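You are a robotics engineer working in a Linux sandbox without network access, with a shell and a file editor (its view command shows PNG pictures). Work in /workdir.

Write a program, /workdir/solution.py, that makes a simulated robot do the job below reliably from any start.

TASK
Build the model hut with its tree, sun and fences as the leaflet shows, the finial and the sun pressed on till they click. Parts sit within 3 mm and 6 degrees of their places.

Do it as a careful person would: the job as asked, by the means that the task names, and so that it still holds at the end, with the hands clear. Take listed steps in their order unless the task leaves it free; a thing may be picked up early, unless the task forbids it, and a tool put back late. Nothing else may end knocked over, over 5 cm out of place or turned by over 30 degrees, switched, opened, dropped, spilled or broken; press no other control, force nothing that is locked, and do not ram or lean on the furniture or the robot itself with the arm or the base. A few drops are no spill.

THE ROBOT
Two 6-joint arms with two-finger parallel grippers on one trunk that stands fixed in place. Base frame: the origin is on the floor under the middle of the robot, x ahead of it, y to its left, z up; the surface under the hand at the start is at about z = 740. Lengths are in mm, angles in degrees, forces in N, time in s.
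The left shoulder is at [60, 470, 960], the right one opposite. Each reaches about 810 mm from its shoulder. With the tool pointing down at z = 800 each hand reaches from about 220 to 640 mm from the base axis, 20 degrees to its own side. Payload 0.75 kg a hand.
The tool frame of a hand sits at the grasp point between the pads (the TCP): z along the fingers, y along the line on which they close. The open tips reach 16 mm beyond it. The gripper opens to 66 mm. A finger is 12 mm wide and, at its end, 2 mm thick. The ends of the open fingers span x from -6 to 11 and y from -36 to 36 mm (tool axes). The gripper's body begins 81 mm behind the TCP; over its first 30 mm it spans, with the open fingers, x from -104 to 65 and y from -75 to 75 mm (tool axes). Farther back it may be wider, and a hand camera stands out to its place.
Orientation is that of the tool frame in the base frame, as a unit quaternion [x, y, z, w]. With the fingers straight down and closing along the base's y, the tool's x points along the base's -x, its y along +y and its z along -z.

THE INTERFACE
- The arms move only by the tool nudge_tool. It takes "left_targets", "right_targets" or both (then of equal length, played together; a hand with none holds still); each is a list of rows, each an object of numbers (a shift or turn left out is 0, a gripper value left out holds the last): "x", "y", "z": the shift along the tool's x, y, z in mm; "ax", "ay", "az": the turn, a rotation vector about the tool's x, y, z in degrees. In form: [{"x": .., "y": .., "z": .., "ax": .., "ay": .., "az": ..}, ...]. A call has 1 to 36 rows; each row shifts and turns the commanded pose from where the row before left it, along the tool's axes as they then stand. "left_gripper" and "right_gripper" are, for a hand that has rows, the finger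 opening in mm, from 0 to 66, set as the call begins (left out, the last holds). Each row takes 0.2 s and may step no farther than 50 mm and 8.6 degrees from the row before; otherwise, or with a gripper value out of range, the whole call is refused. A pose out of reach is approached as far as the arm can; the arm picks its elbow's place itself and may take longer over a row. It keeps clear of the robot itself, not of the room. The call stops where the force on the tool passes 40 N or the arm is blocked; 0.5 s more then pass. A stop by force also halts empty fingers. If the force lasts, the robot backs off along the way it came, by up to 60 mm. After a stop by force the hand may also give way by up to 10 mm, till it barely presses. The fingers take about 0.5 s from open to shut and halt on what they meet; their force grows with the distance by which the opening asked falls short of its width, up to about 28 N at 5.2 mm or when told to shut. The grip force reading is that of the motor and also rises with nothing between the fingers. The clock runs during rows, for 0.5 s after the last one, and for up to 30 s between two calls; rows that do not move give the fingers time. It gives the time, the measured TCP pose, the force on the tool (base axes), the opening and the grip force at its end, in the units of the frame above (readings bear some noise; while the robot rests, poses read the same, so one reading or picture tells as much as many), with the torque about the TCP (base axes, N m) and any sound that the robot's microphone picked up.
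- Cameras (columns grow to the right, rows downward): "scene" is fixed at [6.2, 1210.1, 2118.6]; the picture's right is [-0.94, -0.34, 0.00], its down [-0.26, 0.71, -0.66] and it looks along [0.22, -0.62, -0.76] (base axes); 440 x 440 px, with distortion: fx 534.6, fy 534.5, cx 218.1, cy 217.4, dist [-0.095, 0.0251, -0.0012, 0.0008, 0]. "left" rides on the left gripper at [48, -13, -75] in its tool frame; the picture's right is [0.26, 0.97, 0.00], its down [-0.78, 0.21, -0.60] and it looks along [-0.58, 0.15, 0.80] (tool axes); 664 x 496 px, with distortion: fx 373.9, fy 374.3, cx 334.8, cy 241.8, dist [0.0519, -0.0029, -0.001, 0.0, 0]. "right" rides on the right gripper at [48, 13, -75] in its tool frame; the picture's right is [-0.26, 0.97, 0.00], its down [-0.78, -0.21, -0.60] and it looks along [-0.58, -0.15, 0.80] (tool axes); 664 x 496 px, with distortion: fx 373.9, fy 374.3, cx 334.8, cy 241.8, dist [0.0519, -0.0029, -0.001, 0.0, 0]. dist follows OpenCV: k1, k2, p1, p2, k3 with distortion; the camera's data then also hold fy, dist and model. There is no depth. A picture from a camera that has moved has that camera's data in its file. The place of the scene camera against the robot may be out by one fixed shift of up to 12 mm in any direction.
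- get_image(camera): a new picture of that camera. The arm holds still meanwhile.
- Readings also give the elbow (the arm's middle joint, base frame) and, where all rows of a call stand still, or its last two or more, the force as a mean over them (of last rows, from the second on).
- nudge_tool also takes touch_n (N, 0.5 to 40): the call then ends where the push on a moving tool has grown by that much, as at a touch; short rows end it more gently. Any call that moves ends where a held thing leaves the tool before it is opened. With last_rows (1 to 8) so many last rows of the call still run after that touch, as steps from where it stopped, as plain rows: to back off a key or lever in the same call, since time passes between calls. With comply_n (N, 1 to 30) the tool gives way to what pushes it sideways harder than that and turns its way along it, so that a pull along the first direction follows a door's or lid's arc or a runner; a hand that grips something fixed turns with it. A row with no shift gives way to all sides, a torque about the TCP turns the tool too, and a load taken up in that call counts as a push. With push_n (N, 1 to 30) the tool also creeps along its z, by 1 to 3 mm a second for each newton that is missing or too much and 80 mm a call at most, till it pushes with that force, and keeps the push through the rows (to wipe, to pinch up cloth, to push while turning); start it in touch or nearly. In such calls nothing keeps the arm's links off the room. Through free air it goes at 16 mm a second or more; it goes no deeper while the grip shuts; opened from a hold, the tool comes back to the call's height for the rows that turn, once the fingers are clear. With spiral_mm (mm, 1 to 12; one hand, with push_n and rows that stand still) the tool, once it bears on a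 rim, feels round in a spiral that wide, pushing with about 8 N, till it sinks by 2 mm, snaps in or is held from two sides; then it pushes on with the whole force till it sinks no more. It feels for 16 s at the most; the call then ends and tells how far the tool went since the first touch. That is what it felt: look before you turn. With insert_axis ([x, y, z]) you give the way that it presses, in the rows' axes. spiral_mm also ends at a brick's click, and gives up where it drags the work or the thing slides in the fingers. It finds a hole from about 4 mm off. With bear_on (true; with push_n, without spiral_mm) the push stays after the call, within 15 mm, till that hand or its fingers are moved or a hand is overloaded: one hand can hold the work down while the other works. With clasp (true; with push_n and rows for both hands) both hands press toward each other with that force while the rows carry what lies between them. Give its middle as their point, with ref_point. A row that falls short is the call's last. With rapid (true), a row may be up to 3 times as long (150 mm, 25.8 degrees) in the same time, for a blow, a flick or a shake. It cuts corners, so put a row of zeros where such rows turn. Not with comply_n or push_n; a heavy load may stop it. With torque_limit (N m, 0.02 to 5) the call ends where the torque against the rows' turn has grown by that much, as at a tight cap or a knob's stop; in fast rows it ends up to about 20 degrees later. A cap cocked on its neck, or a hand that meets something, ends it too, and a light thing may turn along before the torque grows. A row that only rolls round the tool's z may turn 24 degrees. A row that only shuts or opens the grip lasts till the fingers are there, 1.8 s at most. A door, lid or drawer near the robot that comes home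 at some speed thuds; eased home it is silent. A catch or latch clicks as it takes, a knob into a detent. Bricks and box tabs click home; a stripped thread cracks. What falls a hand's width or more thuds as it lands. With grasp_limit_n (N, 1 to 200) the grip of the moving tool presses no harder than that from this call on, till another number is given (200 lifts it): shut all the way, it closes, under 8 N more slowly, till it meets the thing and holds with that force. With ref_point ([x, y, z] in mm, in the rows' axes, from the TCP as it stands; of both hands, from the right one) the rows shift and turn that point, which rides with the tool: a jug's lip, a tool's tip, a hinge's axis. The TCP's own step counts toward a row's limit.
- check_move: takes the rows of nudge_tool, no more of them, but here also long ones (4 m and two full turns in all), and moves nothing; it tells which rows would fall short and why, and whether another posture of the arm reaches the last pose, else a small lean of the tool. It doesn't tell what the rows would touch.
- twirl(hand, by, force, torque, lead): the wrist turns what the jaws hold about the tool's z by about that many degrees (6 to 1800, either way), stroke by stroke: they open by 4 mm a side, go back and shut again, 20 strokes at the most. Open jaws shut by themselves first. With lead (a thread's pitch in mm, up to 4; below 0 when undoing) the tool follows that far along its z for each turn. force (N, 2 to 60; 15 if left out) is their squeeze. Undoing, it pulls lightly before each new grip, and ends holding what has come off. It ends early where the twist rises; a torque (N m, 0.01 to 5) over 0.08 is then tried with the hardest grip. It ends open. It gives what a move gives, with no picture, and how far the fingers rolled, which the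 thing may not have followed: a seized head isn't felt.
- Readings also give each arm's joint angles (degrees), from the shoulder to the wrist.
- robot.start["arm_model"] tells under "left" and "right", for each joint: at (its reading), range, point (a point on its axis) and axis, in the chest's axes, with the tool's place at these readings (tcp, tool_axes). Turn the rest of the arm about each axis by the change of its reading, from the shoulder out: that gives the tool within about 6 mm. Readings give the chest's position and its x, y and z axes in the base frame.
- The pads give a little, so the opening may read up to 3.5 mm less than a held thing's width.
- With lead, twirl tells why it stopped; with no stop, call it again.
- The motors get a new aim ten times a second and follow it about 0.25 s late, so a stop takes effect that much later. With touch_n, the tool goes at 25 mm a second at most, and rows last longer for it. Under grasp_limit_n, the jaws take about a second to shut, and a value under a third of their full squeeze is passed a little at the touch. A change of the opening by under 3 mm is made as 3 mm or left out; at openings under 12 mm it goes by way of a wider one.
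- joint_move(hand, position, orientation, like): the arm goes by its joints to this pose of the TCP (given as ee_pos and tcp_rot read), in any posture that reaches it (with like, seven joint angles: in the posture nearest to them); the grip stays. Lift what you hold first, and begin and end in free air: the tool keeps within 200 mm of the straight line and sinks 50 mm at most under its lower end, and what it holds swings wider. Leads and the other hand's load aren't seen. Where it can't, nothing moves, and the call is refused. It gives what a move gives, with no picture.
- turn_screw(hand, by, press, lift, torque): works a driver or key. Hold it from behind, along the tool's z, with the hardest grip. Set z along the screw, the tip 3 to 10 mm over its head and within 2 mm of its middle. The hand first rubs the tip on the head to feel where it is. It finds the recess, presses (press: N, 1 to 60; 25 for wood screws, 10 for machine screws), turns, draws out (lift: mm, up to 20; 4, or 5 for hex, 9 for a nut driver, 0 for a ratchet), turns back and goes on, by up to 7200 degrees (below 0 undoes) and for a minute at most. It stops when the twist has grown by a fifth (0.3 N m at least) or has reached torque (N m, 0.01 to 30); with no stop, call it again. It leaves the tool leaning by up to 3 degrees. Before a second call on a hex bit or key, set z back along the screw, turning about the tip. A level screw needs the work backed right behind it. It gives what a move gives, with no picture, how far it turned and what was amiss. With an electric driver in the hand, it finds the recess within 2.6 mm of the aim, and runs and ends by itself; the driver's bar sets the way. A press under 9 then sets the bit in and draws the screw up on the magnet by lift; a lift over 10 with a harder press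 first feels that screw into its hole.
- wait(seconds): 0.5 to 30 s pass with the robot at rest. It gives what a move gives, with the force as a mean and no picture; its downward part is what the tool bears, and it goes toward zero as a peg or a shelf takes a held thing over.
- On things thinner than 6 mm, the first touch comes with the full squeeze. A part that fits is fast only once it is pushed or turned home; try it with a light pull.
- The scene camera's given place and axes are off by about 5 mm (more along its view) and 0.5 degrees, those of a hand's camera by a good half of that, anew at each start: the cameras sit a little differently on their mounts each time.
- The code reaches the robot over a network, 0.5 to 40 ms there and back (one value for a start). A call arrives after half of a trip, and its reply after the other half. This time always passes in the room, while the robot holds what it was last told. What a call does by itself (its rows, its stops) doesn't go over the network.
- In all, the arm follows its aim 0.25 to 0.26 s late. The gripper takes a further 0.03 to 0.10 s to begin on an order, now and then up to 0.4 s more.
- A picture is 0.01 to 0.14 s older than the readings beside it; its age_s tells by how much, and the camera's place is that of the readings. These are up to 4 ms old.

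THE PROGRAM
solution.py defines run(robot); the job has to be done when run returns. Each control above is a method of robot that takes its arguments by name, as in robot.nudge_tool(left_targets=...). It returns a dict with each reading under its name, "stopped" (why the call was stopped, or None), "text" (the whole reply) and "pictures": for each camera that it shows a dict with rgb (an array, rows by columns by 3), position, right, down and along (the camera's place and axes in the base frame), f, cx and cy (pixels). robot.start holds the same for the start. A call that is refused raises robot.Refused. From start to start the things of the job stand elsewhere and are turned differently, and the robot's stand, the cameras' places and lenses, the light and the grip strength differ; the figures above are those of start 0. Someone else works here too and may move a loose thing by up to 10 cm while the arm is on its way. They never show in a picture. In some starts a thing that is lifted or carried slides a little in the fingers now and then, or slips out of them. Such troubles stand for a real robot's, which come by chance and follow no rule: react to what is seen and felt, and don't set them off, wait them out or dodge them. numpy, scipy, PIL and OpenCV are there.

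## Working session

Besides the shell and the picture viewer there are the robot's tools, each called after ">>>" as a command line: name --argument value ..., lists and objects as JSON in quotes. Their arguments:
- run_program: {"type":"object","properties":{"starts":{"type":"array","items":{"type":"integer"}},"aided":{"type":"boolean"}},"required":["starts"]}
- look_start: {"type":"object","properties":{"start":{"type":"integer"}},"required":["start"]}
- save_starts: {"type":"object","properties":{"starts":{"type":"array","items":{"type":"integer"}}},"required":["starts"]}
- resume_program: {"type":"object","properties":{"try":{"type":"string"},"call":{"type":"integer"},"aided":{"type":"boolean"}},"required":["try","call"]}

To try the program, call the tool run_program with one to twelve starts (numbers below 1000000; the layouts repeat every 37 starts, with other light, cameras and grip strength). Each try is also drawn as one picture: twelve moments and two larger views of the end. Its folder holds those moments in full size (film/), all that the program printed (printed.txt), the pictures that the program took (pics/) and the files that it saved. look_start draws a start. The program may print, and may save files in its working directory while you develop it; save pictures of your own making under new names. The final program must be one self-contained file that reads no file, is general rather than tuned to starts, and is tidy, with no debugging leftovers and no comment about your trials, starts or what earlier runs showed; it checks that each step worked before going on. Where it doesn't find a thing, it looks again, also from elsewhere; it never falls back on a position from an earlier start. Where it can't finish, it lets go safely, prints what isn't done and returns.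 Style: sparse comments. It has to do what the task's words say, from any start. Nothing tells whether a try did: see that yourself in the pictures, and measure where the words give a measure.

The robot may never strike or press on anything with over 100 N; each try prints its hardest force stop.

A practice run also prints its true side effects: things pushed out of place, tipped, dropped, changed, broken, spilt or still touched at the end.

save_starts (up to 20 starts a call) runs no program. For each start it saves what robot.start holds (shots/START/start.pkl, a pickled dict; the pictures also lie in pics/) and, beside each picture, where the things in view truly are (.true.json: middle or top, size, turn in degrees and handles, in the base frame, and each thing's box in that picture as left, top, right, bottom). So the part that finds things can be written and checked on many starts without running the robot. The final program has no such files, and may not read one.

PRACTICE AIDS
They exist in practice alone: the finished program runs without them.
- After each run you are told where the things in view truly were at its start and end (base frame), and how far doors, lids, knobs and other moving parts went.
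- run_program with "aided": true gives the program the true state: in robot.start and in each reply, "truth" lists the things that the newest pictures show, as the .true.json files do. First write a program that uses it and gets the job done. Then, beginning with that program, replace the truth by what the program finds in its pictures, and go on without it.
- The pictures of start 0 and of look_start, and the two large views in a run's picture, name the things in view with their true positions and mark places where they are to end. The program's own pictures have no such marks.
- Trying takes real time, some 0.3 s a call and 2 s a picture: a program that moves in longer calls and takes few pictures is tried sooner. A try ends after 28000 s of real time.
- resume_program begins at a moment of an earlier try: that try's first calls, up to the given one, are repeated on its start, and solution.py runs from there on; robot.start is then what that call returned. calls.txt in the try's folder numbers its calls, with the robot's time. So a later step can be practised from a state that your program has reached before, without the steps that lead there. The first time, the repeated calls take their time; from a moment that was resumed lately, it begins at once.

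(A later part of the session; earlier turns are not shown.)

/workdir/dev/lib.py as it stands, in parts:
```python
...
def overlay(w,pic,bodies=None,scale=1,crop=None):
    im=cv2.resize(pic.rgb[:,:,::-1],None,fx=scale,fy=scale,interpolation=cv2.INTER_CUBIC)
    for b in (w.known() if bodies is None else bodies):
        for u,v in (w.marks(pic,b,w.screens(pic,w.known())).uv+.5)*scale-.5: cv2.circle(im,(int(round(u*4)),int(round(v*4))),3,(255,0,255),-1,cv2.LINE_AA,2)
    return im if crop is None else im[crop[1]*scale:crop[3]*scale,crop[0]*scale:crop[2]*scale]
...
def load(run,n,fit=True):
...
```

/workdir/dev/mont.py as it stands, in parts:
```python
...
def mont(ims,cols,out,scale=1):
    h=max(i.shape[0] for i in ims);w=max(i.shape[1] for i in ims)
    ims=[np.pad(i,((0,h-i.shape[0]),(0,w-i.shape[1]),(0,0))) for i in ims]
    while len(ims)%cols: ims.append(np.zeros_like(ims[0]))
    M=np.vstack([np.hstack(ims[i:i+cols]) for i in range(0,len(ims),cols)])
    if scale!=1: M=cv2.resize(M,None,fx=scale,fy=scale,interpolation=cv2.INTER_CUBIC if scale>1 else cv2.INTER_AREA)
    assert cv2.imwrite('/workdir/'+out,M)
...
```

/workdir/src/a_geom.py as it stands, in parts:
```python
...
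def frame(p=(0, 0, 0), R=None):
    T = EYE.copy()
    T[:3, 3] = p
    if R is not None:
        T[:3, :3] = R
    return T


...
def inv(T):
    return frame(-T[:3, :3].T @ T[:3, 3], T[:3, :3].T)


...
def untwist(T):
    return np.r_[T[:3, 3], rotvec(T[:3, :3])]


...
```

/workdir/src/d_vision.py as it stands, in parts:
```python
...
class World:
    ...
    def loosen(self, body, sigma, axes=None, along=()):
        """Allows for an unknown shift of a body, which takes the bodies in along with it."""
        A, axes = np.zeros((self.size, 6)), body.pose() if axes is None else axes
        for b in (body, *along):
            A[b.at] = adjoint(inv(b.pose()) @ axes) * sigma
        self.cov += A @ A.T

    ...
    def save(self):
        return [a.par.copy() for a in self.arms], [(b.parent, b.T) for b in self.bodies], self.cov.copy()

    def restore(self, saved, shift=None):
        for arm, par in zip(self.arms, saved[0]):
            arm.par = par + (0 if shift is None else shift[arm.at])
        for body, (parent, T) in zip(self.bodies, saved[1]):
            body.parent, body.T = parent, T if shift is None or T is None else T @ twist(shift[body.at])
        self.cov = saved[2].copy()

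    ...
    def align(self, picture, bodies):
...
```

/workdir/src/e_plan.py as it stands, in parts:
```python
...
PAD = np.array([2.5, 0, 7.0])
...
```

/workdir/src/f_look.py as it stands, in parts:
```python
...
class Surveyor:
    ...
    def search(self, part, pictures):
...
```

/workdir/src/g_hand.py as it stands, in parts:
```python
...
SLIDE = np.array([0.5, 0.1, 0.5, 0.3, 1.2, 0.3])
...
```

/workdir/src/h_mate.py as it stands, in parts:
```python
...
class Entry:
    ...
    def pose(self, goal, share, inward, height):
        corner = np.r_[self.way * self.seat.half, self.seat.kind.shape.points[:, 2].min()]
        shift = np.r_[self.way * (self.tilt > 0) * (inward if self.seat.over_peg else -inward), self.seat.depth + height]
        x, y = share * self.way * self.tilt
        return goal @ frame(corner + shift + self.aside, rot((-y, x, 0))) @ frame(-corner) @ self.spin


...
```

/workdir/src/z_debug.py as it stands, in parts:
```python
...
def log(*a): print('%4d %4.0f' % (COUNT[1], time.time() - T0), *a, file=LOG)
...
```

```bash
cd /workdir; cat src/d_weigh.py; cat src/z_debug.py; cat dev/lib.py dev/b.sh dev/final.sh
```

```text
# ---------------------------------------------------------------- finding loose parts

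POCKET = np.array([0.3, 0.3, 0.15, 0.4, 0.4, 1.0])
LOOSE = np.array([2.5, 2.5, 0.2, 0.3, 0.3, 0])
SETTLED = np.array([0.3, 0.3, 0.3, 0.5, 0.5, 1.0])
LOOK_ALIKES = [{'red', 'brown', 'orange', 'yellow'}, {'cream', 'white'}, {'leaf'}, {'blue'}]


def paint(image, polygons, value, grow=0):
    for polygon in polygons:
        points = np.round(np.clip(polygon, -4000, 4000) * 8).astype(np.int32)
        cv2.fillConvexPoly(image, points, value, shift=3)
        if grow:
            cv2.polylines(image, [points], True, value, grow, shift=3)
    return image


def unexplained(world, picture, part):
    """Where a picture has the part's colour with nothing known to account for it, and where it can tell at all."""
    colour = part.shape.colour
    alike = next(group for group in LOOK_ALIKES if colour in group)
    found, clear = picture.mask(colour).copy(), np.ones_like(picture.mask(colour))
    for shape, T in [(b.shape, b.pose()) for b in world.known() if b.sure and b is not part] + [world.leaflet]:
        if shape.colour in alike or shape is LEAFLET:
            paint(clear, picture.outlines(shape, T), 0, 5)
    for shape, T in picture.fingers():
        paint(clear, picture.outlines(shape, picture.pose() @ T), 0, 3)
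    found = cv2.morphologyEx(found & clear, cv2.MORPH_OPEN, np.ones((3, 3), np.uint8))
    return found, clear & (found | (1 - cv2.erode(picture.mask('black'), np.ones((9, 9), np.uint8))))


def ground_height(world, points):
    return np.max([np.where((np.abs(carry(inv(b.pose()), points)[..., :2]) < b.shape.points.max(0)[:2]).all(-1), b.pose()[2, 3], TABLE)
                   for b in world.boards], 0)


def standing(world, part, place, R=None):
    return frame((*place[:2], ground_height(world, place) - part.shape.points[:, 2].min()), R)


def likely_places(world, pictures, part):
    """Points where the pictures agree on a patch of the part's colour and size."""
    size = np.sort(np.ptp(part.shape.points, axis=0))
    grid = np.mgrid[200:760:4, -780:780:4]
    masks, places = [unexplained(world, p, part) for p in pictures], []
    inner, outer = (max(1, int(w / 8)) * 2 + 1 for w in (0.6 * size[1], 1.3 * size[2] + 16))
    for z in TABLE + size[0] / 2 + np.array([0, 12, 24]):
        P, votes, seen = level(grid.reshape(2, -1).T, z), 0, 0.7
        for picture, (found, clear) in zip(pictures, masks):
            uv = picture.project(P).round().astype(int)
            u, v = np.clip(uv, 0, picture.size - 1).T
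            inside = picture.inside(uv, 0)
            votes, seen = votes + found[v, u] * inside, seen + clear[v, u] * inside
        share = (votes / seen).reshape(grid.shape[1:]).astype(np.float32) ** 2
        score = cv2.blur(share, (inner, inner)) - cv2.blur(share, (outer, outer))
        peaks = np.argwhere((score == cv2.dilate(score, np.ones((9, 9)))) & (score > 0.04))
        places += [(score[i, j], np.r_[grid[:, i, j], z]) for i, j in peaks]
    chosen = []
    for score, place in sorted(places, key=lambda p: -p[0]):
        if all(norm(place - other) > 20 + size[2] / 2 for _, other in chosen):
            chosen.append((score, place))

    def standing_there(place):
        T = standing(world, part, place)
        return np.sort([world.attempt(picture, part, T, LOOSE)[0] for picture in pictures])[-3:].mean()

    return [place for _, place in sorted(chosen[:12], key=lambda c: -c[0] - (part.kind is FINIAL and standing_there(c[1])))[:3]]


def attitudes(kind):
    if kind.turns:
        faces = [np.eye(3), rx(180)] + [rx(90) @ rz(a) for a in (0, 90, 180, 270)]
        return [rz(yaw) @ R for R in faces for yaw in range(0, 360, 12)]
    k = np.arange(260)
    z = 1 - (1 if kind is LARGE_CROWN else 2) * k / 259
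    return [swing(UP, axis) for axis in np.c_[np.sqrt(1 - z * z)[:, None] * np.c_[np.cos(2.4 * k), np.sin(2.4 * k)], z]]


class Patch:
    """A small window of a picture round the patch of colour that is nearest to a place."""
    SIZE = 100

    def __init__(self, world, picture, part, place):
        self.picture, self.shape, self.camera = picture, part.shape, picture.pose()
        found, clear = unexplained(world, picture, part)
        if part.sure:
            found = paint(found, picture.outlines(part.shape, part.pose()), 1) & clear
        self.range = carry(inv(self.camera), place)[2]
        self.zoom = self.SIZE / (2 * (1.7 * part.shape.radius + 14) * picture.focal[0] / self.range)
        self.origin = picture.project(place[None])[0] - self.SIZE / 2 / self.zoom
        M = np.c_[np.eye(2), -self.origin] * self.zoom
        found, self.clear = (cv2.warpAffine(m, M, (self.SIZE,) * 2) for m in (found, clear))
        _, labels, stats, centres = cv2.connectedComponentsWithStats(found)
        weight = stats[:, 4] * np.exp(-np.square(norm(centres - self.SIZE / 2) / (0.25 * self.SIZE)))
        weight[0] = 0
        self.mask = ((weight > 0.3 * weight.max())[labels]).astype(np.uint8)
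        self.centre = np.argwhere(self.mask).mean(0)[::-1] if self.mask.sum() > 20 else None
        contours, _ = cv2.findContours(self.mask, cv2.RETR_EXTERNAL, cv2.CHAIN_APPROX_NONE)
        self.filled = cv2.drawContours(self.mask.copy(), contours, -1, 1, -1)
        bright = cv2.warpAffine(picture.smooth.max(2), M, (self.SIZE,) * 2) * cv2.erode(self.filled, np.ones((3, 3)))
        around = cv2.morphologyEx(bright, cv2.MORPH_CLOSE, cv2.getStructuringElement(cv2.MORPH_ELLIPSE, (21, 21)))
        dark = cv2.GaussianBlur((1 - (bright + 5) / (around + 5)) * (bright > 0), (0, 0), 1.3)
        _, darkness, _, self.spot = cv2.minMaxLoc(dark)
        self.spotted = np.clip((darkness - 0.15) / 0.15, 0, 1)

    def hole_conflict(self, T):
        """From 0 to 1: a dark spot that is not the hole under a part at T, or that hole in view with no dark spot."""
        facing = T[:3, 2] @ unit(T[:3, 3] - self.camera[:3, 3])
        uv = np.clip((self.picture.project(T[None, :3, 3])[0] - self.origin) * self.zoom, 0, self.SIZE - 1)
        miss = min(1, norm(uv - self.spot) / 14) if facing > 0 else 1
        return self.spotted * miss + (1 - self.spotted) * np.clip(3 * facing - 1, 0, 1) * self.clear[int(uv[1]), int(uv[0])]

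    def compare(self, T):
        """The overlap with the shape at T, and two rows of the equations for the shift that centres it."""
        outlines = [(P - self.origin) * self.zoom for P in self.picture.outlines(self.shape, T)]
        drawn = paint(np.zeros_like(self.mask), outlines, 1) & self.clear
        moments = cv2.moments(drawn, True)
        if not moments['m00']:
            return 0, np.zeros((2, 4))
        overlap = (drawn & self.filled).sum() / (drawn | self.filled).sum()
        miss = (self.centre - np.array([moments['m10'], moments['m01']]) / moments['m00']) / self.zoom
        P = carry(inv(self.camera), carry(T, self.shape.middle))
        rows = np.c_[np.eye(2), -P[:2] / P[2]] @ self.camera[:3, :3].T
        return overlap, np.c_[rows, miss * P[2] / self.picture.focal]


def identify(world, pictures, part, place):
    """Finds the pose of a part near a place from close pictures; tells whether it did."""
    patches = [patch for patch in (Patch(world, p, part, place) for p in pictures) if patch.centre is not None]
    guesses, fits, kind = [], [], part.kind

    def likeness(T):
        buried = carry(T, part.shape.points)[:, 2].min() < TABLE - 8
        return np.mean([patch.compare(T)[0] - 0.6 * kind.hollow * patch.hole_conflict(T) for patch in patches] or [0]) - buried

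    def rated(T, sigma, board=None, bonus=0.0):
        saved = world.save()
        world.put(part, T, sigma, board, T if bonus else T @ frame(part.shape.middle))
        for picture in pictures:
            world.align(picture, [part])
        support = [marks.support(p, part.shape.colour) for p in pictures for _, marks, _ in world.sightings(p, [part])]
        support, state, fitted = np.mean(support) if len(support) > 1 else 0, world.save(), part.pose()
        world.restore(saved)
        return support + likeness(fitted) + bonus * min(1, 2.5 - abs(fitted - T)[2, 3]), support, state, fitted

    if part.T is not None and norm(part.middle() - place) < 15:
        fits.append(rated(part.pose(), 2 * SETTLED, part.parent))
    middle = place
    for R in attitudes(kind) if len(patches) > 1 else ():
        T = frame(middle - R @ part.shape.middle, R)
        for _ in range(2 if guesses else 4):
            rows = np.vstack([patch.compare(T)[1] for patch in patches])
            T[:3, 3] += np.linalg.solve(rows[:, :3].T @ rows[:, :3] + 0.01 * np.eye(3), rows[:, :3].T @ rows[:, 3])
        middle = middle if guesses else carry(T, part.shape.middle)
        guesses.append((likeness(T), T))
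    guesses.sort(key=lambda g: -g[0])
    fits += [rated(T, (3, 3, 3, 7, 7, 7 * bool(kind.turns))) for score, T in guesses[:12 if kind.turns else 4] if score > 0.35]
    if not kind.turns and all(fit[1] < 0.75 for fit in fits):
        fits += [rated(standing(world, part, place + (x, y, 0)), 0.3 * LOOSE) for x in range(-6, 7, 3) for y in range(-6, 7, 3)]
    if not fits:
        return False
    T = max(fits, key=lambda fit: fit[0])[3]
    middle = carry(T, part.shape.middle)
    upright = standing(world, part, middle, swing(T[:3, 2], UP) @ T[:3, :3])
    fits.append(rated(upright, LOOSE + (0, 0, 1, 0, 0, 5 * bool(kind.turns)), None, 0.08))
    fits += [rated(T, 2 * POCKET, board, 0.16) for T, board in world.homes(part)
             if norm(carry(T, part.shape.middle) - middle) < max(25, part.shape.radius)]
    _, support, state, _ = max(fits, key=lambda fit: fit[0])
    if support >= kind.seen:
        world.restore(state)
    return support >= kind.seen


import pickle, time, os, traceback, functools
np.set_printoptions(precision=2, suppress=True, linewidth=220)
LOG = open('log.txt', 'w', buffering=1); T0 = time.time(); COUNT = [0, 0]
def log(*a): print('%4d %4.0f' % (COUNT[1], time.time() - T0), *a, file=LOG)
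def dump(w):
    ix = lambda p: None if p is None else ('a', w.arms.index(p)) if isinstance(p, Arm) else ('b', w.bodies.index(p))
    return dict(arms=[{k: (ix(v) if k == 'held' else {a: b for a, b in v.items() if a != 'pictures'} if k == 'reply' else v.copy() if hasattr(v, 'copy') else v) for k, v in vars(a).items() if k not in ('robot', 'other')} for a in w.arms],
                bodies=[(ix(b.parent), b.T, (b in w.filled.values(), b.sure)) for b in w.bodies], filled={SEATS.index(s): w.bodies.index(p) for s, p in w.filled.items()}, cov=w.cov.copy(), leaflet=w.leaflet and w.leaflet[1])
def undump(w, d):
    ix = lambda p: None if p is None else (w.arms if p[0] == 'a' else w.bodies)[p[1]]
    for a, v in zip(w.arms, d['arms']): vars(a).update(v); a.held = ix(v['held']); a.trim = v.get('trim', np.zeros(6)); a.par = a.par.copy()
    for b, (p, T, placed) in zip(w.bodies, d['bodies']): b.parent, b.T, (_, b.sure) = ix(p), T, placed or (False, False)
    w.filled = {SEATS[k]: w.bodies[i] for k, i in d.get('filled', {}).items()}
    w.cov = d['cov'].copy()
    if d['leaflet'] is not None: w.leaflet = (LEAFLET, d['leaflet'])
class Counting:
    def __init__(s, robot): s.r, s.start, s.Refused = robot, robot.start, robot.Refused
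    def __getattr__(s, name):
        def call(**k):
            r = getattr(s.r, name)(**k); COUNT[1] += 1
            if name == 'get_image': s.image = r
            if name != 'get_image' and (r.get('stopped') or any(w in r['text'] for w in ('out of reach', 'click', 'thud', 'ound', 'crack'))):
                log('REPLY', r.get('stopped'), [l for l in r['text'].split('\n') if not l.startswith(('left_', 'right_', 'chest', 't:'))])
            return r
        return call
os.makedirs('dbg', exist_ok=True)
_picture = Surveyor.picture
def picture(self, arm):
    p = _picture(self, arm); COUNT[0] += 1; p.n = COUNT[0]
    data = dict(self.robot.image['pictures'][arm.side]); data['rgb'] = cv2.imencode('.png', data['rgb'])[1]
    d = dump(self.world); d['cov'] = d['cov'].astype(np.float32)
    pickle.dump(dict(side=arm.side, data=data, state=d), open('dbg/%03d.pkl' % p.n, 'wb'))
    return p
Surveyor.picture = picture
def save_fit(w, p):
    if hasattr(p, 'n'): pickle.dump([(b.pose() if b.T is not None else None) for b in w.bodies] + [p.pose(), p.arm.eye()], open('dbg/%03d.fit' % p.n, 'wb'))
def short(name): return ''.join(w[0] for w in name.split()) if ' ' in name else name[:3]
_update = World.update
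def update(self, p, bodies):
    r = _update(self, p, bodies); save_fit(self, p)
    log('   pic', getattr(p, 'n', 0), p.arm.side[0], ' '.join('%s:%.0f' % (short(b.kind.name), 100 * v) for b, v in r.items()))
    return r
World.update = update
def after(cls, name, note):
    f = getattr(cls, name)
    def g(self, *a, **k):
        r = f(self, *a, **k); note(self, r, *a, **k); return r
    setattr(cls, name, g)
def before(cls, name, note):
    f = getattr(cls, name)
    def g(self, *a, **k):
        note(self, *a, **k); return f(self, *a, **k)
    setattr(cls, name, g)
def pose_text(T): return '%s yaw %.0f tilt %.1f' % (T[:3, 3].round(1), heading(T[:3, 0]), angle(T[:3, 2], UP))
def rel(self, seat, part, nominal=False):
    T = inv(self.lawn.pose() @ seat.T if nominal else self.world.seat_pose(seat)) @ part.pose(); yaw = heading(T[:3, 0]); k = part.kind.turns
    return untwist(T @ turn(rz(-round(yaw * k / 360) * 360 / k if k else -yaw)))
after(Surveyor, 'refit', lambda s, r, pics, *a, **k: [save_fit(s.world, p) for p in pics])
before(Handler, 'take', lambda s, part, g: log('TAKE', part.kind.name, g.arm.side, 'cost %.1f' % g.cost, 'lean %.0f' % angle(g.tool[:3, 2], -UP), carry(g.tool, PAD), g.width, g.open_start, g.open_end, 'from', pose_text(part.pose()), 'to', g.goal[:3, 3].round(), 'pic', COUNT[0] + 1))
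after(Handler, 'close_on', lambda s, hold, part, g, *a: log(' closed', g.arm.gap, g.arm.reply[g.arm.side + '_grasp_force'], untwist(hold @ g.tool)))
after(Handler, 'take', lambda s, r, part, g: log(' held', g.arm.gap, untwist(part.T @ g.tool)))
after(Handler, 'set_down', lambda s, r, *a: log(' set down'))
before(Handler, 'put_away', lambda s, arm: log('PUT AWAY', arm.held.kind.name))
before(Handler, 'slide_lawn', lambda s, goal: log('SLIDE', pose_text(s.lawn.pose()), 'to', pose_text(goal)))
after(Handler, 'slide_lawn', lambda s, r, goal: log(' slid', pose_text(s.lawn.pose())))
before(Surveyor, 'survey', lambda s: log('SURVEY', s.rounds + 1, 'pic', COUNT[0] + 1))
after(Surveyor, 'examine', lambda s, r, part, place: log('EXAMINE', part.kind.name, r, place.round(), pose_text(part.pose()) if part.T is not None else None, 'pic', COUNT[0]))
SEAT = [None]
before(Fitter, 'shove', lambda s, arm, T: log(' SHOVE', arm.side, (T - arm.pose())[:3, 3]))
after(Fitter, 'shove', lambda s, r, arm, T: log(' shoved', (T - arm.pose())[:3, 3]))
after(Handler, 'lower', lambda s, r, arm, T, slack: log('    lower', r, (arm.pose() - T)[:3, 3], arm.reply[arm.side + '_force']))
after(Fitter, 'measure', lambda s, r, seat: log('MEASURE', seat.kind.name, *[(inv(s.lawn.pose() @ k.T) @ s.world.filled[k].pose() @ frame(k.kind.shape.middle))[:2, 3] for k in s.world.stack(seat)], 'pic', COUNT[0]))
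def _seen(s, r, arm, pictures=(), seat=None):
    seat = SEAT[0]
    if pictures: log(' sight %.2f' % r, 'hold', untwist(turn(DOWN) @ arm.held.T)[:3], 'rel', rel(s, seat, arm.held), 'seat', (inv(s.lawn.pose() @ seat.T) @ s.world.seat_pose(seat))[:3, 3], 'pic', COUNT[0])
    elif r < 0.6: log(' weak hold %.2f' % r, 'pic', COUNT[0])
after(Handler, 'see_held', _seen)
before(Fitter, 'mate', lambda s, arm, seat, g: SEAT.__setitem__(0, seat))
after(Fitter, 'enter', lambda s, r, arm, seat, e: log(' ENTER', short(seat.kind.name), r, e.way, e.tilt, rel(s, seat, arm.held)))
before(Fitter, 'press', lambda s, arm, T, f: log(' PRESS', arm.side, 'lean %.0f' % angle(T[:3, 2], -UP), f))
after(Fitter, 'recheck', lambda s, r, seat: log('RECHECK', seat.kind.name, r))
after(Fitter, 'lock', lambda s, r, seat: log('LOCK', r))
after(Fitter, 'gauge', lambda s, r, arm, part, seat: log('GAUGE', seat.kind.name, '%.2f' % r, rel(s, seat, part), 'misfit %.2f' % part.misfit(s.lawn.pose() @ seat.T), 'pic', COUNT[0]))
after(Builder, 'inspect', lambda s, r: log('INSPECT', ' '.join('%s:%.2f' % (short(seat.kind.name), p.misfit(s.lawn.pose() @ seat.T)) for seat, p in s.world.filled.items())))
before(Builder, 'fill', lambda s, seat: checkpoint(s, 'seat%d' % SEATS.index(seat)))
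before(Builder, 'lock', lambda s, seat: checkpoint(s, 'lock%d' % SEATS.index(seat)))
_build = Builder.build
def build(self):
    try: _build(self)
    except Exception as e:
        where = ' < '.join(f.name for f in traceback.extract_tb(e.__traceback__)[::-1] if f.name not in ('g', 'build'))
        log('TROUBLE', e, '|', where if isinstance(e, Trouble) else traceback.format_exc(), 'pic', COUNT[0]); checkpoint(self, 'trouble%d' % self.rounds); raise
Builder.build = build
TRACE = [None]
_enter = Fitter.enter
def enter(self, arm, seat, e):
    TRACE[0] = (self, seat)
    try: return _enter(self, arm, seat, e)
    finally: TRACE[0] = None
Fitter.enter = enter
def traced(arm, r, poses, **k):
    if TRACE[0] and arm.held:
        s, seat = TRACE[0]; S = inv(s.world.seat_pose(seat)); log('    at', rel(s, seat, arm.held), 'err', carry(S, arm.held.pose()[:3, 3]) - carry(S, (poses[-1] @ arm.held.T)[:3, 3]), 'F', arm.reply[arm.side + '_force'])
    elif 'lead' in k and np.any(k['lead']): log('    lead', k['lead'], 'err', arm.pose()[:3, 3] - poses[-1][:3, 3], 'F', arm.reply.get(arm.side + '_mean force'), arm.reply[arm.side + '_force'], arm.gap)
after(Arm, 'trace', traced)
SERVO = open('servo.pkl', 'ab', buffering=0)
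_follow = Arm.follow
def follow(arm, path, lead=None, **k):
    q0, side0, m = arm.q, arm.band_side.copy(), arm.trim.copy()
    r = _follow(arm, path, lead, **k)
    pickle.dump(dict(call=COUNT[1], arm=arm.side, q0=q0, side0=side0, side=arm.band_side.copy(), m=m, path=np.array(path), lead=lead, q=arm.q, aim=solve(arm.shoulder, arm.command), done=r, rest=k.get('rest', 0), held=arm.held and arm.held.kind.name, F=arm.reply[arm.side + '_force']), SERVO)
    return r
Arm.follow = follow
def checkpoint(self, name):
    d = dump(self.world); d['job'] = dict(rounds=self.rounds, slides_left=self.slides_left); d['locked'] = [SEATS.index(s) for s in self.locked]
    pickle.dump(d, open('dbg/%d.state' % COUNT[1], 'wb')); log('   CHECKPOINT', name, 'call', COUNT[1])
def resumed(robot, run, call, skip=True):
    c = Counting(robot); d = pickle.load(open('/workdir/runs/%s/dbg/%d.state' % (run, call), 'rb'))
    c.start = pickle.load(open('/workdir/shots/0/start.pkl', 'rb')); h = Builder(c); c.start = robot.start
    COUNT[1] = call; undump(h.world, d); vars(h).update(d.get('job', dict(rounds=1, lawn_moves=5))); h.slides_left = d['job'].get('slides_left', 5 - d['job'].get('lawn_moves', 0)); h.locked = {SEATS[k]: True for k in d.get('locked', [11])}
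    for a in h.arms: a.note(robot.start)
    if skip: h.survey = lambda f=h.survey, n=[]: f() if n else n.append(1)
    return h
_run = run
def run(robot): _run(Counting(robot))
def go_on(h):
    globals()['Builder'] = lambda robot: h
    _run(h.robot)
import sys,pickle,glob,time,os; sys.path.insert(0,'/workdir/dev')
from mont import mont
for f in sorted(glob.glob('/workdir/src/[a-s]_*.py')): exec(compile(open(f).read(),f,'exec'))
np.set_printoptions(precision=2,suppress=True,linewidth=200)
class Fake:
    def __init__(s,start): s.start=start
def overlay(w,pic,bodies=None,scale=1,crop=None):
    im=cv2.resize(pic.rgb[:,:,::-1],None,fx=scale,fy=scale,interpolation=cv2.INTER_CUBIC)
    for b in (w.known() if bodies is None else bodies):
        for u,v in (w.marks(pic,b,w.screens(pic,w.known())).uv+.5)*scale-.5: cv2.circle(im,(int(round(u*4)),int(round(v*4))),3,(255,0,255),-1,cv2.LINE_AA,2)
    return im if crop is None else im[crop[1]*scale:crop[3]*scale,crop[0]*scale:crop[2]*scale]
def names(sup): return ' '.join('%s:%.2f'%(b.kind.name,v) for b,v in sup.items())
def pose_str(T): return '%s yaw %.1f tilt %.1f'%(T[:3,3].round(1),heading(T[:3,0]),angle(T[:3,2],UP))
_z=open('/workdir/src/z_debug.py').read()
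exec(_z[_z.index('def dump'):_z.index('class Counting')])
def load(run,n,fit=True):
    d=pickle.load(open(f'/workdir/runs/{run}/dbg/{n:03d}.pkl','rb'))
    if d['data']['rgb'].ndim<3: d['data']['rgb']=cv2.imdecode(d['data']['rgb'],1)
    st={**d['state']['arms'][0]['reply'],'pictures':{'left':d['data'],'right':d['data']}}
    w=World(Fake(st)); undump(w,d['state']); w.cov=w.cov.astype(float); arm=w.arms[d['side']=='right']; p=Picture(arm,d['data'])
    f=f'/workdir/runs/{run}/dbg/{n:03d}.fit'
    if fit and os.path.exists(f):
        F=pickle.load(open(f,'rb'))
        for b,T in zip(w.bodies,F): b.parent,b.T=None,T
        p.pose=lambda: F[-2]
    return w,p
#!/bin/sh
cd /workdir; cat src/[a-s]_*.py src/z_debug.py src/$1 > solution.py; python -m py_compile solution.py && echo built
#!/bin/sh
cd /workdir; python - <<'PY'
import glob
open('solution.py','w').write('\n\n\n'.join(open(f).read().strip('\n') for f in sorted(glob.glob('src/[a-s]_*.py')))+'\n')
PY
python -m py_compile solution.py && python -c "import solution" && echo final built; wc solution.py
```

```bash
cd /workdir; grep -n "seat17\|seat18" runs/047_start99/log.txt; awk '/seat17/{f=1} f' runs/047_start99/log.txt | cut -c1-200 | head -150; cat dev/v.py; cat dev/fen.py
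```

```text
748: 950 2109    CHECKPOINT seat17 call 950
799:1008 2243    CHECKPOINT seat18 call 1008
 950 2109    CHECKPOINT seat17 call 950
 950 2109 TAKE fence left cost 1.6 lean 10 [-8.5  0.  30. ] 6 22 22 from [407.1 304.9 748. ] yaw 87 tilt 0.0 to [375. 172. 756.] pic 213
 955 2119    pic 213 l law:100 tra:100 fen:84
 959 2124  closed 4.8 28.1 [ 0.62 -0.   -0.11  0.    0.06  0.  ]
 961 2127    pic 214 l law:87 tra:100 fen:81
 961 2127  held 4.8 [ 0.9  -0.   -1.68 -0.1   0.68 -0.17]
 967 2144    pic 215 r law:98 tra:98 fen:92 pos:72
 967 2144    pic 216 l law:96 tra:100 fen:92 pos:98
 967 2144  sight 0.92 hold [ -0.76   0.04 -36.21] rel [ 1.43  2.89 34.86 11.99 -4.94 -0.11] seat [0. 0. 0.] pic 216
 968 2146     at [ 0.68  2.72 18.94 12.08 -4.96 -0.08] err [-0.98  1.27  0.64] F [0.9, -2.6, 3.8]
 969 2147     at [ 0.7  -0.12 17.17 11.99 -4.96  0.15] err [-0.95 -1.58 -1.14] F [4.0, -4.3, -2.7]
 970 2149     at [ 1.23  0.84 15.58 12.23 -4.97  0.12] err [-0.42 -0.61  0.27] F [-1.4, 2.0, 2.2]
 971 2150     at [ 2.38  0.2  14.34 11.71 -5.09 -0.28] err [ 0.73 -1.26 -0.97] F [-6.3, 5.1, 1.4]
 972 2151     at [ 2.22  2.43 15.05 12.12 -5.19  0.25] err [ 0.56  0.98 -0.26] F [-1.2, 2.5, 0.2]
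 973 2152     at [ 0.94  2.82 15.86 12.18 -4.97 -0.33] err [-0.72  1.37  0.55] F [2.7, -2.7, -5.1]
 974 2153     at [-0.39  1.45 16.74 11.87 -4.61  0.28] err [-2.04 -0.    1.44] F [4.3, -3.3, -4.4]
 975 2162     at [-2.64  2.15 10.56  0.64  0.85 -0.2 ] err [-1.34  3.45  7.56] F [-8.6, 9.1, 14.3]
 976 2167     at [-2.58  2.26 10.53  0.65  0.61 -0.2 ] err [-2.58  2.26  4.97] F [-1.6, 1.8, 15.2]
 978 2169    pic 217 r law:97 tra:100 fen:76 pos:75
 978 2169    pic 218 l law:98 tra:100 fen:88 pos:100
 978 2169  sight 0.82 hold [ -1.07   0.17 -35.82] rel [-1.79  1.75 10.86  0.34  0.8   0.02] seat [0. 0. 0.] pic 218
 978 2169  ENTER fen False [-1. -1.] [ 5 12] [-1.79  1.75 10.86  0.34  0.8   0.02]
 983 2176    pic 219 r law:99 tra:98 fen:91 pos:73
 983 2176    pic 220 l law:85 tra:99 fen:90 pos:92
 983 2176  sight 0.90 hold [ -1.26   0.19 -36.59] rel [ -0.23  -1.26  32.7  -11.96   4.49   0.09] seat [0. 0. 0.] pic 220
 984 2178     at [ -1.32  -0.19  18.45 -11.93   5.05  -0.13] err [0.34 1.26 0.14] F [1.3, -2.0, 2.9]
 985 2179     at [ -2.4   -1.96  18.16 -12.04   4.91  -0.23] err [-0.75 -0.5  -0.14] F [0.6, -2.1, 1.0]
 986 2180     at [ -1.38  -2.14  16.14 -11.78   5.03   0.08] err [ 0.27 -0.68  0.83] F [1.9, -1.4, 2.9]
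 987 2183     at [ -1.25  -1.85  15.89 -12.14   4.94   0.01] err [ 0.41 -0.4   0.59] F [-5.9, 8.5, 2.2]
 988 2185     at [ -1.55  -1.35  15.89 -12.15   4.94  -0.11] err [0.1  0.1  0.58] F [-4.6, 5.4, 1.6]
 989 2199     at [-3.57  4.79 10.33  0.8   0.82  0.4 ] err [-4.87  3.49  7.33] F [4.1, -6.2, 2.9]
 990 2203     at [-2.97  3.04  9.94  0.66  0.7   0.07] err [-2.97  3.04  4.61] F [-0.5, -3.4, 15.6]
 992 2205    pic 221 r law:99 tra:100 fen:87 pos:76
 992 2205    pic 222 l law:94 tra:100 fen:87 pos:100
 992 2205  sight 0.87 hold [ -1.21   0.06 -35.92] rel [-3.2   3.29 10.6   0.79  0.78 -0.27] seat [0. 0. 0.] pic 222
 992 2205  ENTER fen False [1. 1.] [ 5 12] [-3.2   3.29 10.6   0.79  0.78 -0.27]
 997 2213    pic 223 r law:100 tra:100 fen:85 pos:78
 997 2213    pic 224 l law:95 tra:92 fen:89 pos:92 dw:100
 997 2213  sight 0.87 hold [ -1.45   0.07 -36.52] rel [-3.38  1.46 34.63 12.1   4.42  0.15] seat [0. 0. 0.] pic 224
 998 2215     at [-0.35  1.83 17.37 11.94  5.16 -0.11] err [ 1.31 -0.12 -0.94] F [3.0, -1.5, 3.9]
 999 2216     at [-0.16  0.89 16.4  11.83  4.67 -0.1 ] err [ 1.49 -1.06 -1.91] F [-6.6, 5.4, 1.4]
1000 2217     at [-2.01  2.02 15.76 12.07  5.03 -0.01] err [-0.35  0.08  0.45] F [-5.1, 4.4, 1.9]
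1001 2227     at [ 0.14 -0.31  3.94  0.18  0.51  0.2 ] err [-1.16  0.5   0.94] F [-4.3, 6.5, 2.2]
1002 2230     at [-0.88  0.27  0.42  0.18  0.39  0.2 ] err [-0.88  0.27  1.48] F [-1.0, -0.3, 5.1]
1004 2232    pic 225 r law:88 tra:100 fen:89 pos:75
1004 2232    pic 226 l law:84 tra:96 fen:88 pos:91
1004 2232  sight 0.88 hold [ -1.83   0.06 -36.52] rel [-0.42  0.2   0.37  0.26 -0.47  0.21] seat [0. 0. 0.] pic 226
1004 2232  ENTER fen True [ 1. -1.] [ 5 12] [-0.42  0.2   0.37  0.26 -0.47  0.21]
1008 2243    pic 227 r law:86 tra:100 fen:83 pos:75
1008 2243    pic 228 l law:84 tra:97 fen:84 pos:100
1008 2243 GAUGE fence 0.83 [-0.18  0.03 -0.13  0.23 -0.16  0.05] misfit 0.09 pic 228
1008 2243    CHECKPOINT seat18 call 1008
1008 2243 TAKE fence left cost 1.5 lean 0 [25.5  0.  35. ] 6 22 22 from [412.4 415.6 748. ] yaw 87 tilt 0.0 to [487. 173. 756.] pic 229
1013 2254    pic 229 l law:99 tra:100 fen:85
1017 2258  closed 4.8 27.8 [ 0.02 -0.    0.18  0.   -0.15  0.  ]
1019 2262    pic 230 l law:90 tra:98 fen:56
1019 2262    pic 230 l law:28 tra:97 fen:59
1019 2263    pic 230 l law:28 tra:97 fen:62
1019 2263  weak hold 0.59 pic 230
1019 2263  held 4.8 [ 0.69  0.71  5.28 -5.99 -4.7   0.76]
1025 2284    pic 231 r law:80 tra:99 fen:25 pos:68 dw:86
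1025 2285    pic 232 l law:96 tra:100 fen:52 pos:91
1025 2285    pic 231 r law:82 tra:99 fen:45 pos:68 dw:86
1025 2285    pic 232 l law:93 tra:100 fen:69
1025 2285    pic 231 r law:80 tra:99 fen:61 pos:68 dw:86
1025 2286    pic 232 l law:74 tra:100 fen:28
1025 2286  sight 0.57 hold [-23.06   0.95 -52.75] rel [-4.13  7.4  32.36 17.55  9.33  0.65] seat [0. 0. 0.] pic 232
1026 2289     at [-1.74  2.56 17.92 11.82  5.16  0.1 ] err [-0.08  1.11 -0.39] F [-12.2, 6.6, 0.6]
1027 2290     at [-2.4   0.07 18.26 11.83  4.92  0.11] err [-0.74 -1.38 -0.04] F [-3.4, 1.3, -1.4]
1028 2292     at [-1.43  1.2  14.48 12.11  4.68 -0.46] err [ 0.23 -0.26 -0.82] F [0.7, 0.5, 3.0]
1029 2298     at [ 2.63 -1.12  2.36  0.22  0.15  0.5 ] err [ 1.33  0.18 -0.64] F [-15.0, 8.5, 0.6]
1030 2302     at [ 2.18 -1.07 -5.5  -0.19 -0.2  -0.1 ] err [ 2.18 -1.07 -4.  ] F [-11.3, 7.8, 1.0]
1032 2304    pic 233 r law:82 tra:100 fen:83 pos:67 dw:88
1032 2304    pic 234 l law:64 tra:100 fen:32 pos:80
1032 2305    pic 233 r law:82 tra:99 fen:82 pos:68 dw:81
1032 2305    pic 234 l law:72 tra:100 fen:50 pos:57
1032 2305    pic 233 r law:81 tra:99 fen:91 pos:68 dw:79
1032 2305    pic 234 l law:71 tra:100 fen:45 pos:56
1032 2305  sight 0.66 hold [-23.39   0.6  -54.25] rel [ 3.34 -0.29 -7.18 -0.1  -0.09  0.81] seat [0. 0. 0.] pic 234
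1032 2305  ENTER fen True [ 1. -1.] [ 5 12] [ 3.34 -0.29 -7.18 -0.1  -0.09  0.81]
1036 2315    pic 235 r law:80 tra:100 fen:89 pos:48 dw:89
1036 2315    pic 236 l law:93 tra:100 fen:48 pos:95
1036 2315    pic 235 r law:80 tra:99 fen:90 pos:48 dw:89
1036 2316    pic 236 l law:95 tra:100 fen:45 pos:95
1036 2316    pic 235 r law:80 tra:99 fen:87 pos:48 dw:89
1036 2316    pic 236 l law:83 tra:100 fen:66 pos:100
1036 2316 GAUGE fence 0.76 [ 0.49 -0.7   0.43 -0.41 -2.24  0.45] misfit 0.39 pic 236
1041 2328    pic 237 l law:71 tra:100 tra:95
1044 2332    pic 238 l law:93 tra:71
1044 2333    pic 237 l law:71 tra:100 tra:98 fin:91 lr:96 mr:72 sr:70
1044 2333    pic 238 l law:95 tra:72 fin:100 pos:92 pos:97 pw:100 pos:84 dw:96 lr:87 mr:85 sr:91
1044 2333    pic 237 l law:70 tra:100 tra:98 fin:91 lr:97 mr:73 sr:72
1044 2334    pic 238 l law:95 tra:69 fin:100 pos:92 pos:97 pw:100 pos:84 dw:99 lr:87 mr:88 sr:90
1044 2334 MEASURE finial [-0.01  0.45] [-0.34  0.4 ] [-0.53  0.47] [-0.75 -0.31] pic 238
1047 2339    pic 239 l law:94 tra:42
1050 2347    pic 240 l law:88 tra:98 tra:100
1050 2347    pic 239 l law:94 tra:42 sc:100 ww:100 tru:100 lc:97
1050 2347    pic 240 l law:87 tra:100 tra:100 sc:92 ww:99 tru:95 lc:93
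1050 2347 MEASURE small crown [-0.03 -0.32] [-0.24 -0.36] [-0.35 -1.02] pic 240
1053 2352    pic 241 l law:100 tra:100
1056 2358    pic 242 l law:95
1056 2359    pic 241 l law:98 tra:100 sun:100 pol:72
1056 2359    pic 242 l law:96 sun:100 pol:97
1056 2359    pic 241 l law:98 tra:100 sun:100 pol:75
1056 2359    pic 242 l law:95 sun:100 pol:97
1056 2359 MEASURE sun [-0.1   0.43] [-0.05  0.27] pic 242
1059 2366    pic 243 l law:95 tra:100 tra:100
1062 2371    pic 244 l law:98 tra:100
1062 2371    pic 243 l law:94 tra:100 tra:100 fen:84 pos:98 dw:96
1062 2372    pic 244 l law:98 tra:100 fen:91 pos:48 dw:83
1062 2372 MEASURE fence [-0.25  0.15] pic 244
1065 2375    pic 245 l law:94 tra:100 tra:100
1068 2382    pic 246 l law:72 tra:100
1068 2382    pic 245 l law:95 tra:100 tra:100 fen:34 pos:94 dw:91
1068 2382    pic 246 l law:78 tra:100 fen:91 pos:87 dw:68
1068 2383    pic 245 l law:95 tra:100 tra:100 fen:50 pos:94 dw:91
1068 2383    pic 246 l law:77 tra:99 fen:94 pos:87 dw:65
1068 2383    pic 245 l law:95 tra:100 tra:100 fen:87 pos:94 dw:95
1068 2384    pic 246 l law:73 tra:100 fen:15 pos:83 dw:58
1071 2390    pic 247 l law:75 tra:100
1074 2396    pic 248 l law:95 tra:100 tra:70
1078 2404    pic 249 l law:79 tra:96
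1078 2406 EXAMINE fence False [488. 173. 779.] [486.8 172.8 756.9] yaw 0 tilt 2.5 pic 249
1078 2406 RECHECK fence True
1078 2406 MEASURE fence [-0.49 -0.11] pic 249
1078 2406 INSPECT pos:0.35 pos:0.16 pos:0.07 pw:0.56 pw:0.31 pos:0.10 dw:0.16 ww:0.34 lr:0.46 mr:0.43 sr:0.37 fin:0.45 pol:0.40 tru:0.14 lc:0.19 sc:0.41 sun:0.37 fen:0.10 fen:0.43
# usage: v.py run n[:u,v],... half scale cols [raw]
from lib import *
run,items=sys.argv[1],sys.argv[2].split('/'); half=int(sys.argv[3]); sc=float(sys.argv[4]); cols=int(sys.argv[5]); mode=sys.argv[6] if len(sys.argv)>6 else 'fit'
ims=[]
for it in items:
    n,*c=it.split(':'); w,p=load(run,int(n),mode!='prior'); u,v=map(int,c[0].split(',')) if c else (332,300)
    for m in (('raw','fit') if mode=='both' else (mode,)):
        im=overlay(w,p,[] if m=='raw' else None,sc)
        if half: im=im[max(0,int((v-half)*sc)):int((v+half)*sc),max(0,int((u-half)*sc)):int((u+half)*sc)]
        im=im.copy(); cv2.putText(im,n,(4,18),0,.6,(0,0,255),2); ims.append(im)
mont(ims,cols,'v/a.png')
import re,glob,collections
C=collections.Counter()
for run in sorted(glob.glob('/workdir/runs/0[23]*/log.txt')):
    if run.split('/')[-2][:3]<'026': continue
    take=None;k=0;last=[]
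    for l in open(run):
        if 'TAKE' in l:
            m=re.search(r'TAKE (.*) (left|right) cost (\S+) lean (\d+) \[(.*?)\]',l); take=m.groups(); k=0
        elif ' ENTER ' in l:
            m=re.search(r'ENTER (\S+) (True|False) \[(.*?)\] \[(.*?)\]',l)
            if m[1]=='fen':
                g=' '.join(take[4].split())
                C[('fen',k==0,'grip '+g,'way '+' '.join(m[3].split()),'tilt '+' '.join(m[4].split())),m[2]]+=1
            C[(m[1],k==0),m[2]]+=1
            k+=1
for key in sorted({k for k,_ in C},key=str): print(key,C[key,'True'],'ok',C[key,'False'],'fail')
```

```bash
cd /workdir; python dev/v.py 047_start99 229/230/231/232/233/234 0 0.9 3 raw
```

```text
(no output)
```

View /workdir/v/a.png

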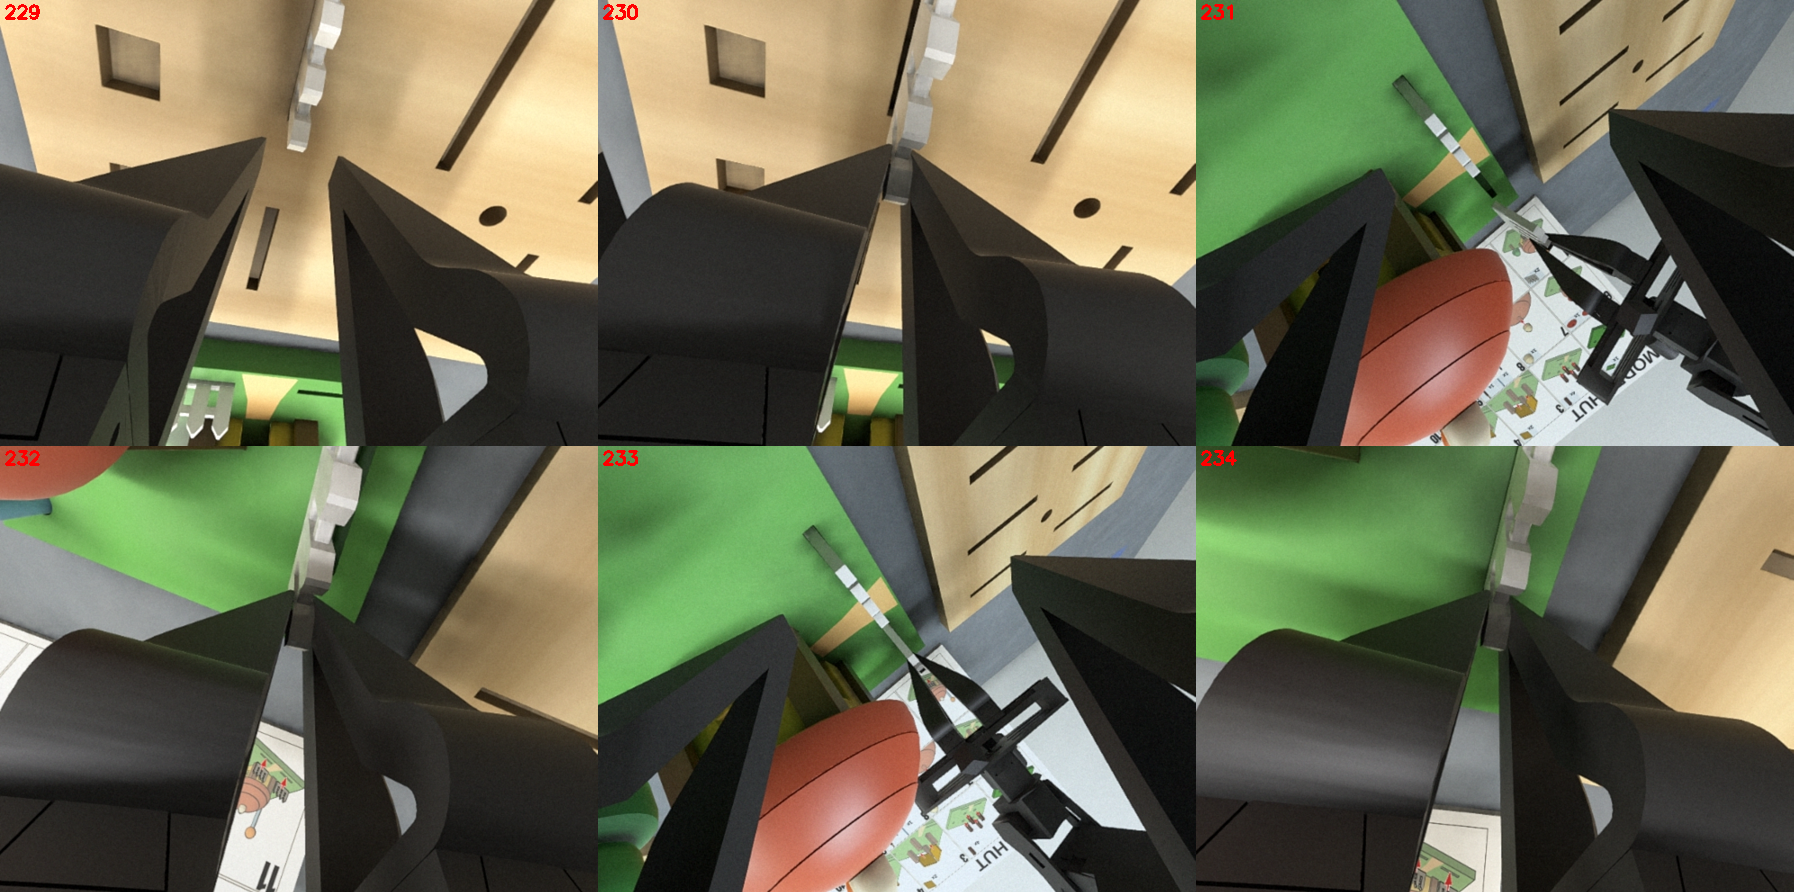

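```bash
cd /workdir; cat > dev/a_tmp.py <<'E'
import re,glob,collections
C=collections.defaultdict(list)
for run in sorted(glob.glob('/workdir/runs/0[234]*/log.txt')):
    if run.split('/')[-2][:3]<'028': continue
    take=None
    for l in open(run):
        if 'TAKE' in l:
            m=re.search(r'TAKE (.*) (left|right) cost (\S+) lean (\d+) \[(.*?)\]',l); take=m.groups(); rec=dict(run=run.split('/')[-2],n=0,sight=[],cost=float(take[2]),lean=take[3],side=take[1])
            if take[0]=='fence': C[' '.join(take[4].replace('-','').split())].append(rec)
        elif ' ENTER ' in l and take: rec['n']+=1
        elif ' sight ' in l and take: rec['sight'].append(float(l.split()[3]))
        elif 'GAUGE fence' in l and take: rec['g']=float(l.split()[4])
import numpy as np
for k,v in C.items():
    print(k,len(v),'entries',np.bincount([r['n'] for r in v]),'min sight',np.percentile([min(r['sight']) for r in v if r['sight']],[0,10,50]),'gauge',np.percentile([r['g'] for r in v if 'g' in r],[0,10,50]),'cost',np.percentile([r['cost'] for r in v],[0,50,90,100]))
    if len(v)<40:
        for r in v: print('   ',r)
E
cd dev; python a_tmp.py
```

```text
Traceback (most recent call last):
  File "/workdir/dev/a_tmp.py", line 11, in <module>
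    elif ' sight ' in l and take: rec['sight'].append(float(l.split()[3]))
                                                      ~~~~~^^^^^^^^^^^^^^
ValueError: could not convert string to float: 'the'
```

```bash
cd /workdir/dev; sed -i "s/elif ' sight ' in l and take/elif ' sight 0' in l and take/" a_tmp.py; python a_tmp.py | cut -c1-220
```

```text
25.5 0. 35. 80 entries [12 58  5  2  3] min sight [0.57 0.79 0.86] gauge [0.63  0.786 0.87 ] cost [1.5  1.6  2.92 5.5 ]
8.5 0. 30. 65 entries [ 6 38 18  2  1] min sight [0.61  0.798 0.87 ] gauge [0.71  0.82  0.865] cost [1.4 1.6 1.7 1.7]
0. 0. 31. 14 entries [1 9 4] min sight [0.73  0.754 0.83 ] gauge [0.83  0.844 0.87 ] cost [3.8  4.25 4.47 4.7 ]
    {'run': '029_start19', 'n': 2, 'sight': [0.75, 0.87], 'cost': 4.4, 'lean': '30', 'side': 'right', 'g': 0.88}
    {'run': '029_start21', 'n': 1, 'sight': [0.84], 'cost': 3.8, 'lean': '20', 'side': 'right', 'g': 0.86}
    {'run': '037_start112', 'n': 2, 'sight': [0.87, 0.81, 0.87, 0.88, 0.85, 0.89], 'cost': 4.7, 'lean': '10', 'side': 'left', 'g': 0.89}
    {'run': '037_start21', 'n': 1, 'sight': [0.83, 0.87], 'cost': 4.0, 'lean': '20', 'side': 'right', 'g': 0.87}
    {'run': '037_start58', 'n': 1, 'sight': [0.85], 'cost': 4.3, 'lean': '20', 'side': 'right', 'g': 0.89}
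    {'run': '039_start49', 'n': 1, 'sight': [0.87, 0.83], 'cost': 4.2, 'lean': '10', 'side': 'left', 'g': 0.89}
    {'run': '039_start51', 'n': 0, 'sight': [], 'cost': 4.4, 'lean': '10', 'side': 'left'}
    {'run': '039_start51', 'n': 1, 'sight': [0.91, 0.85], 'cost': 3.8, 'lean': '10', 'side': 'right', 'g': 0.86}
    {'run': '041_start75', 'n': 1, 'sight': [0.85, 0.73], 'cost': 3.8, 'lean': '10', 'side': 'left', 'g': 0.88}
    {'run': '041_start77', 'n': 2, 'sight': [0.86, 0.82, 0.87, 0.89], 'cost': 4.1, 'lean': '20', 'side': 'right', 'g': 0.87}
    {'run': '043_start77', 'n': 2, 'sight': [0.89, 0.85, 0.86, 0.83], 'cost': 3.9, 'lean': '20', 'side': 'right', 'g': 0.87}
    {'run': '043_start86', 'n': 1, 'sight': [0.87, 0.77], 'cost': 4.5, 'lean': '10', 'side': 'left', 'g': 0.83}
    {'run': '047_start93', 'n': 1, 'sight': [0.9, 0.86], 'cost': 4.4, 'lean': '10', 'side': 'right', 'g': 0.92}
    {'run': '047_start95', 'n': 1, 'sight': [0.85, 0.83], 'cost': 4.4, 'lean': '20', 'side': 'right', 'g': 0.84}
```

```bash
cd /workdir; cat > dev/a_tmp.py <<'E'
from lib import *
ims=[]
for run,n in (('047_start99',230),('047_start99',232)):
    w,p=load(run,n,False)
    arm=p.arm; part=arm.held
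    ims.append(overlay(w,p,[],3,(250,0,430,260)))
    ims.append(overlay(w,p,[part],3,(250,0,430,260)))
    saved=w.save()
    for dx,dz,a in ((0,0,0),):
        w.loosen(part,SLIDE,arm.pose()@frame(PAD))
        T0=part.T
        r=w.align(p,[part]); print(r.values(), untwist(inv(frame(PAD))@part.T@inv(T0)@frame(PAD)))
        ims.append(overlay(w,p,[part],3,(250,0,430,260)))
        w.restore(saved)
mont(ims,6,'v/a.png')
E
python dev/a_tmp.py
```

```text
dict_values([np.float64(0.547225940800238)]) [ 1.59  1.04  2.85 -6.31 -1.86  0.24]
dict_values([np.float64(0.5300375469336672)]) [ 0.05  0.1   0.18 -0.01  0.39 -0.16]
```

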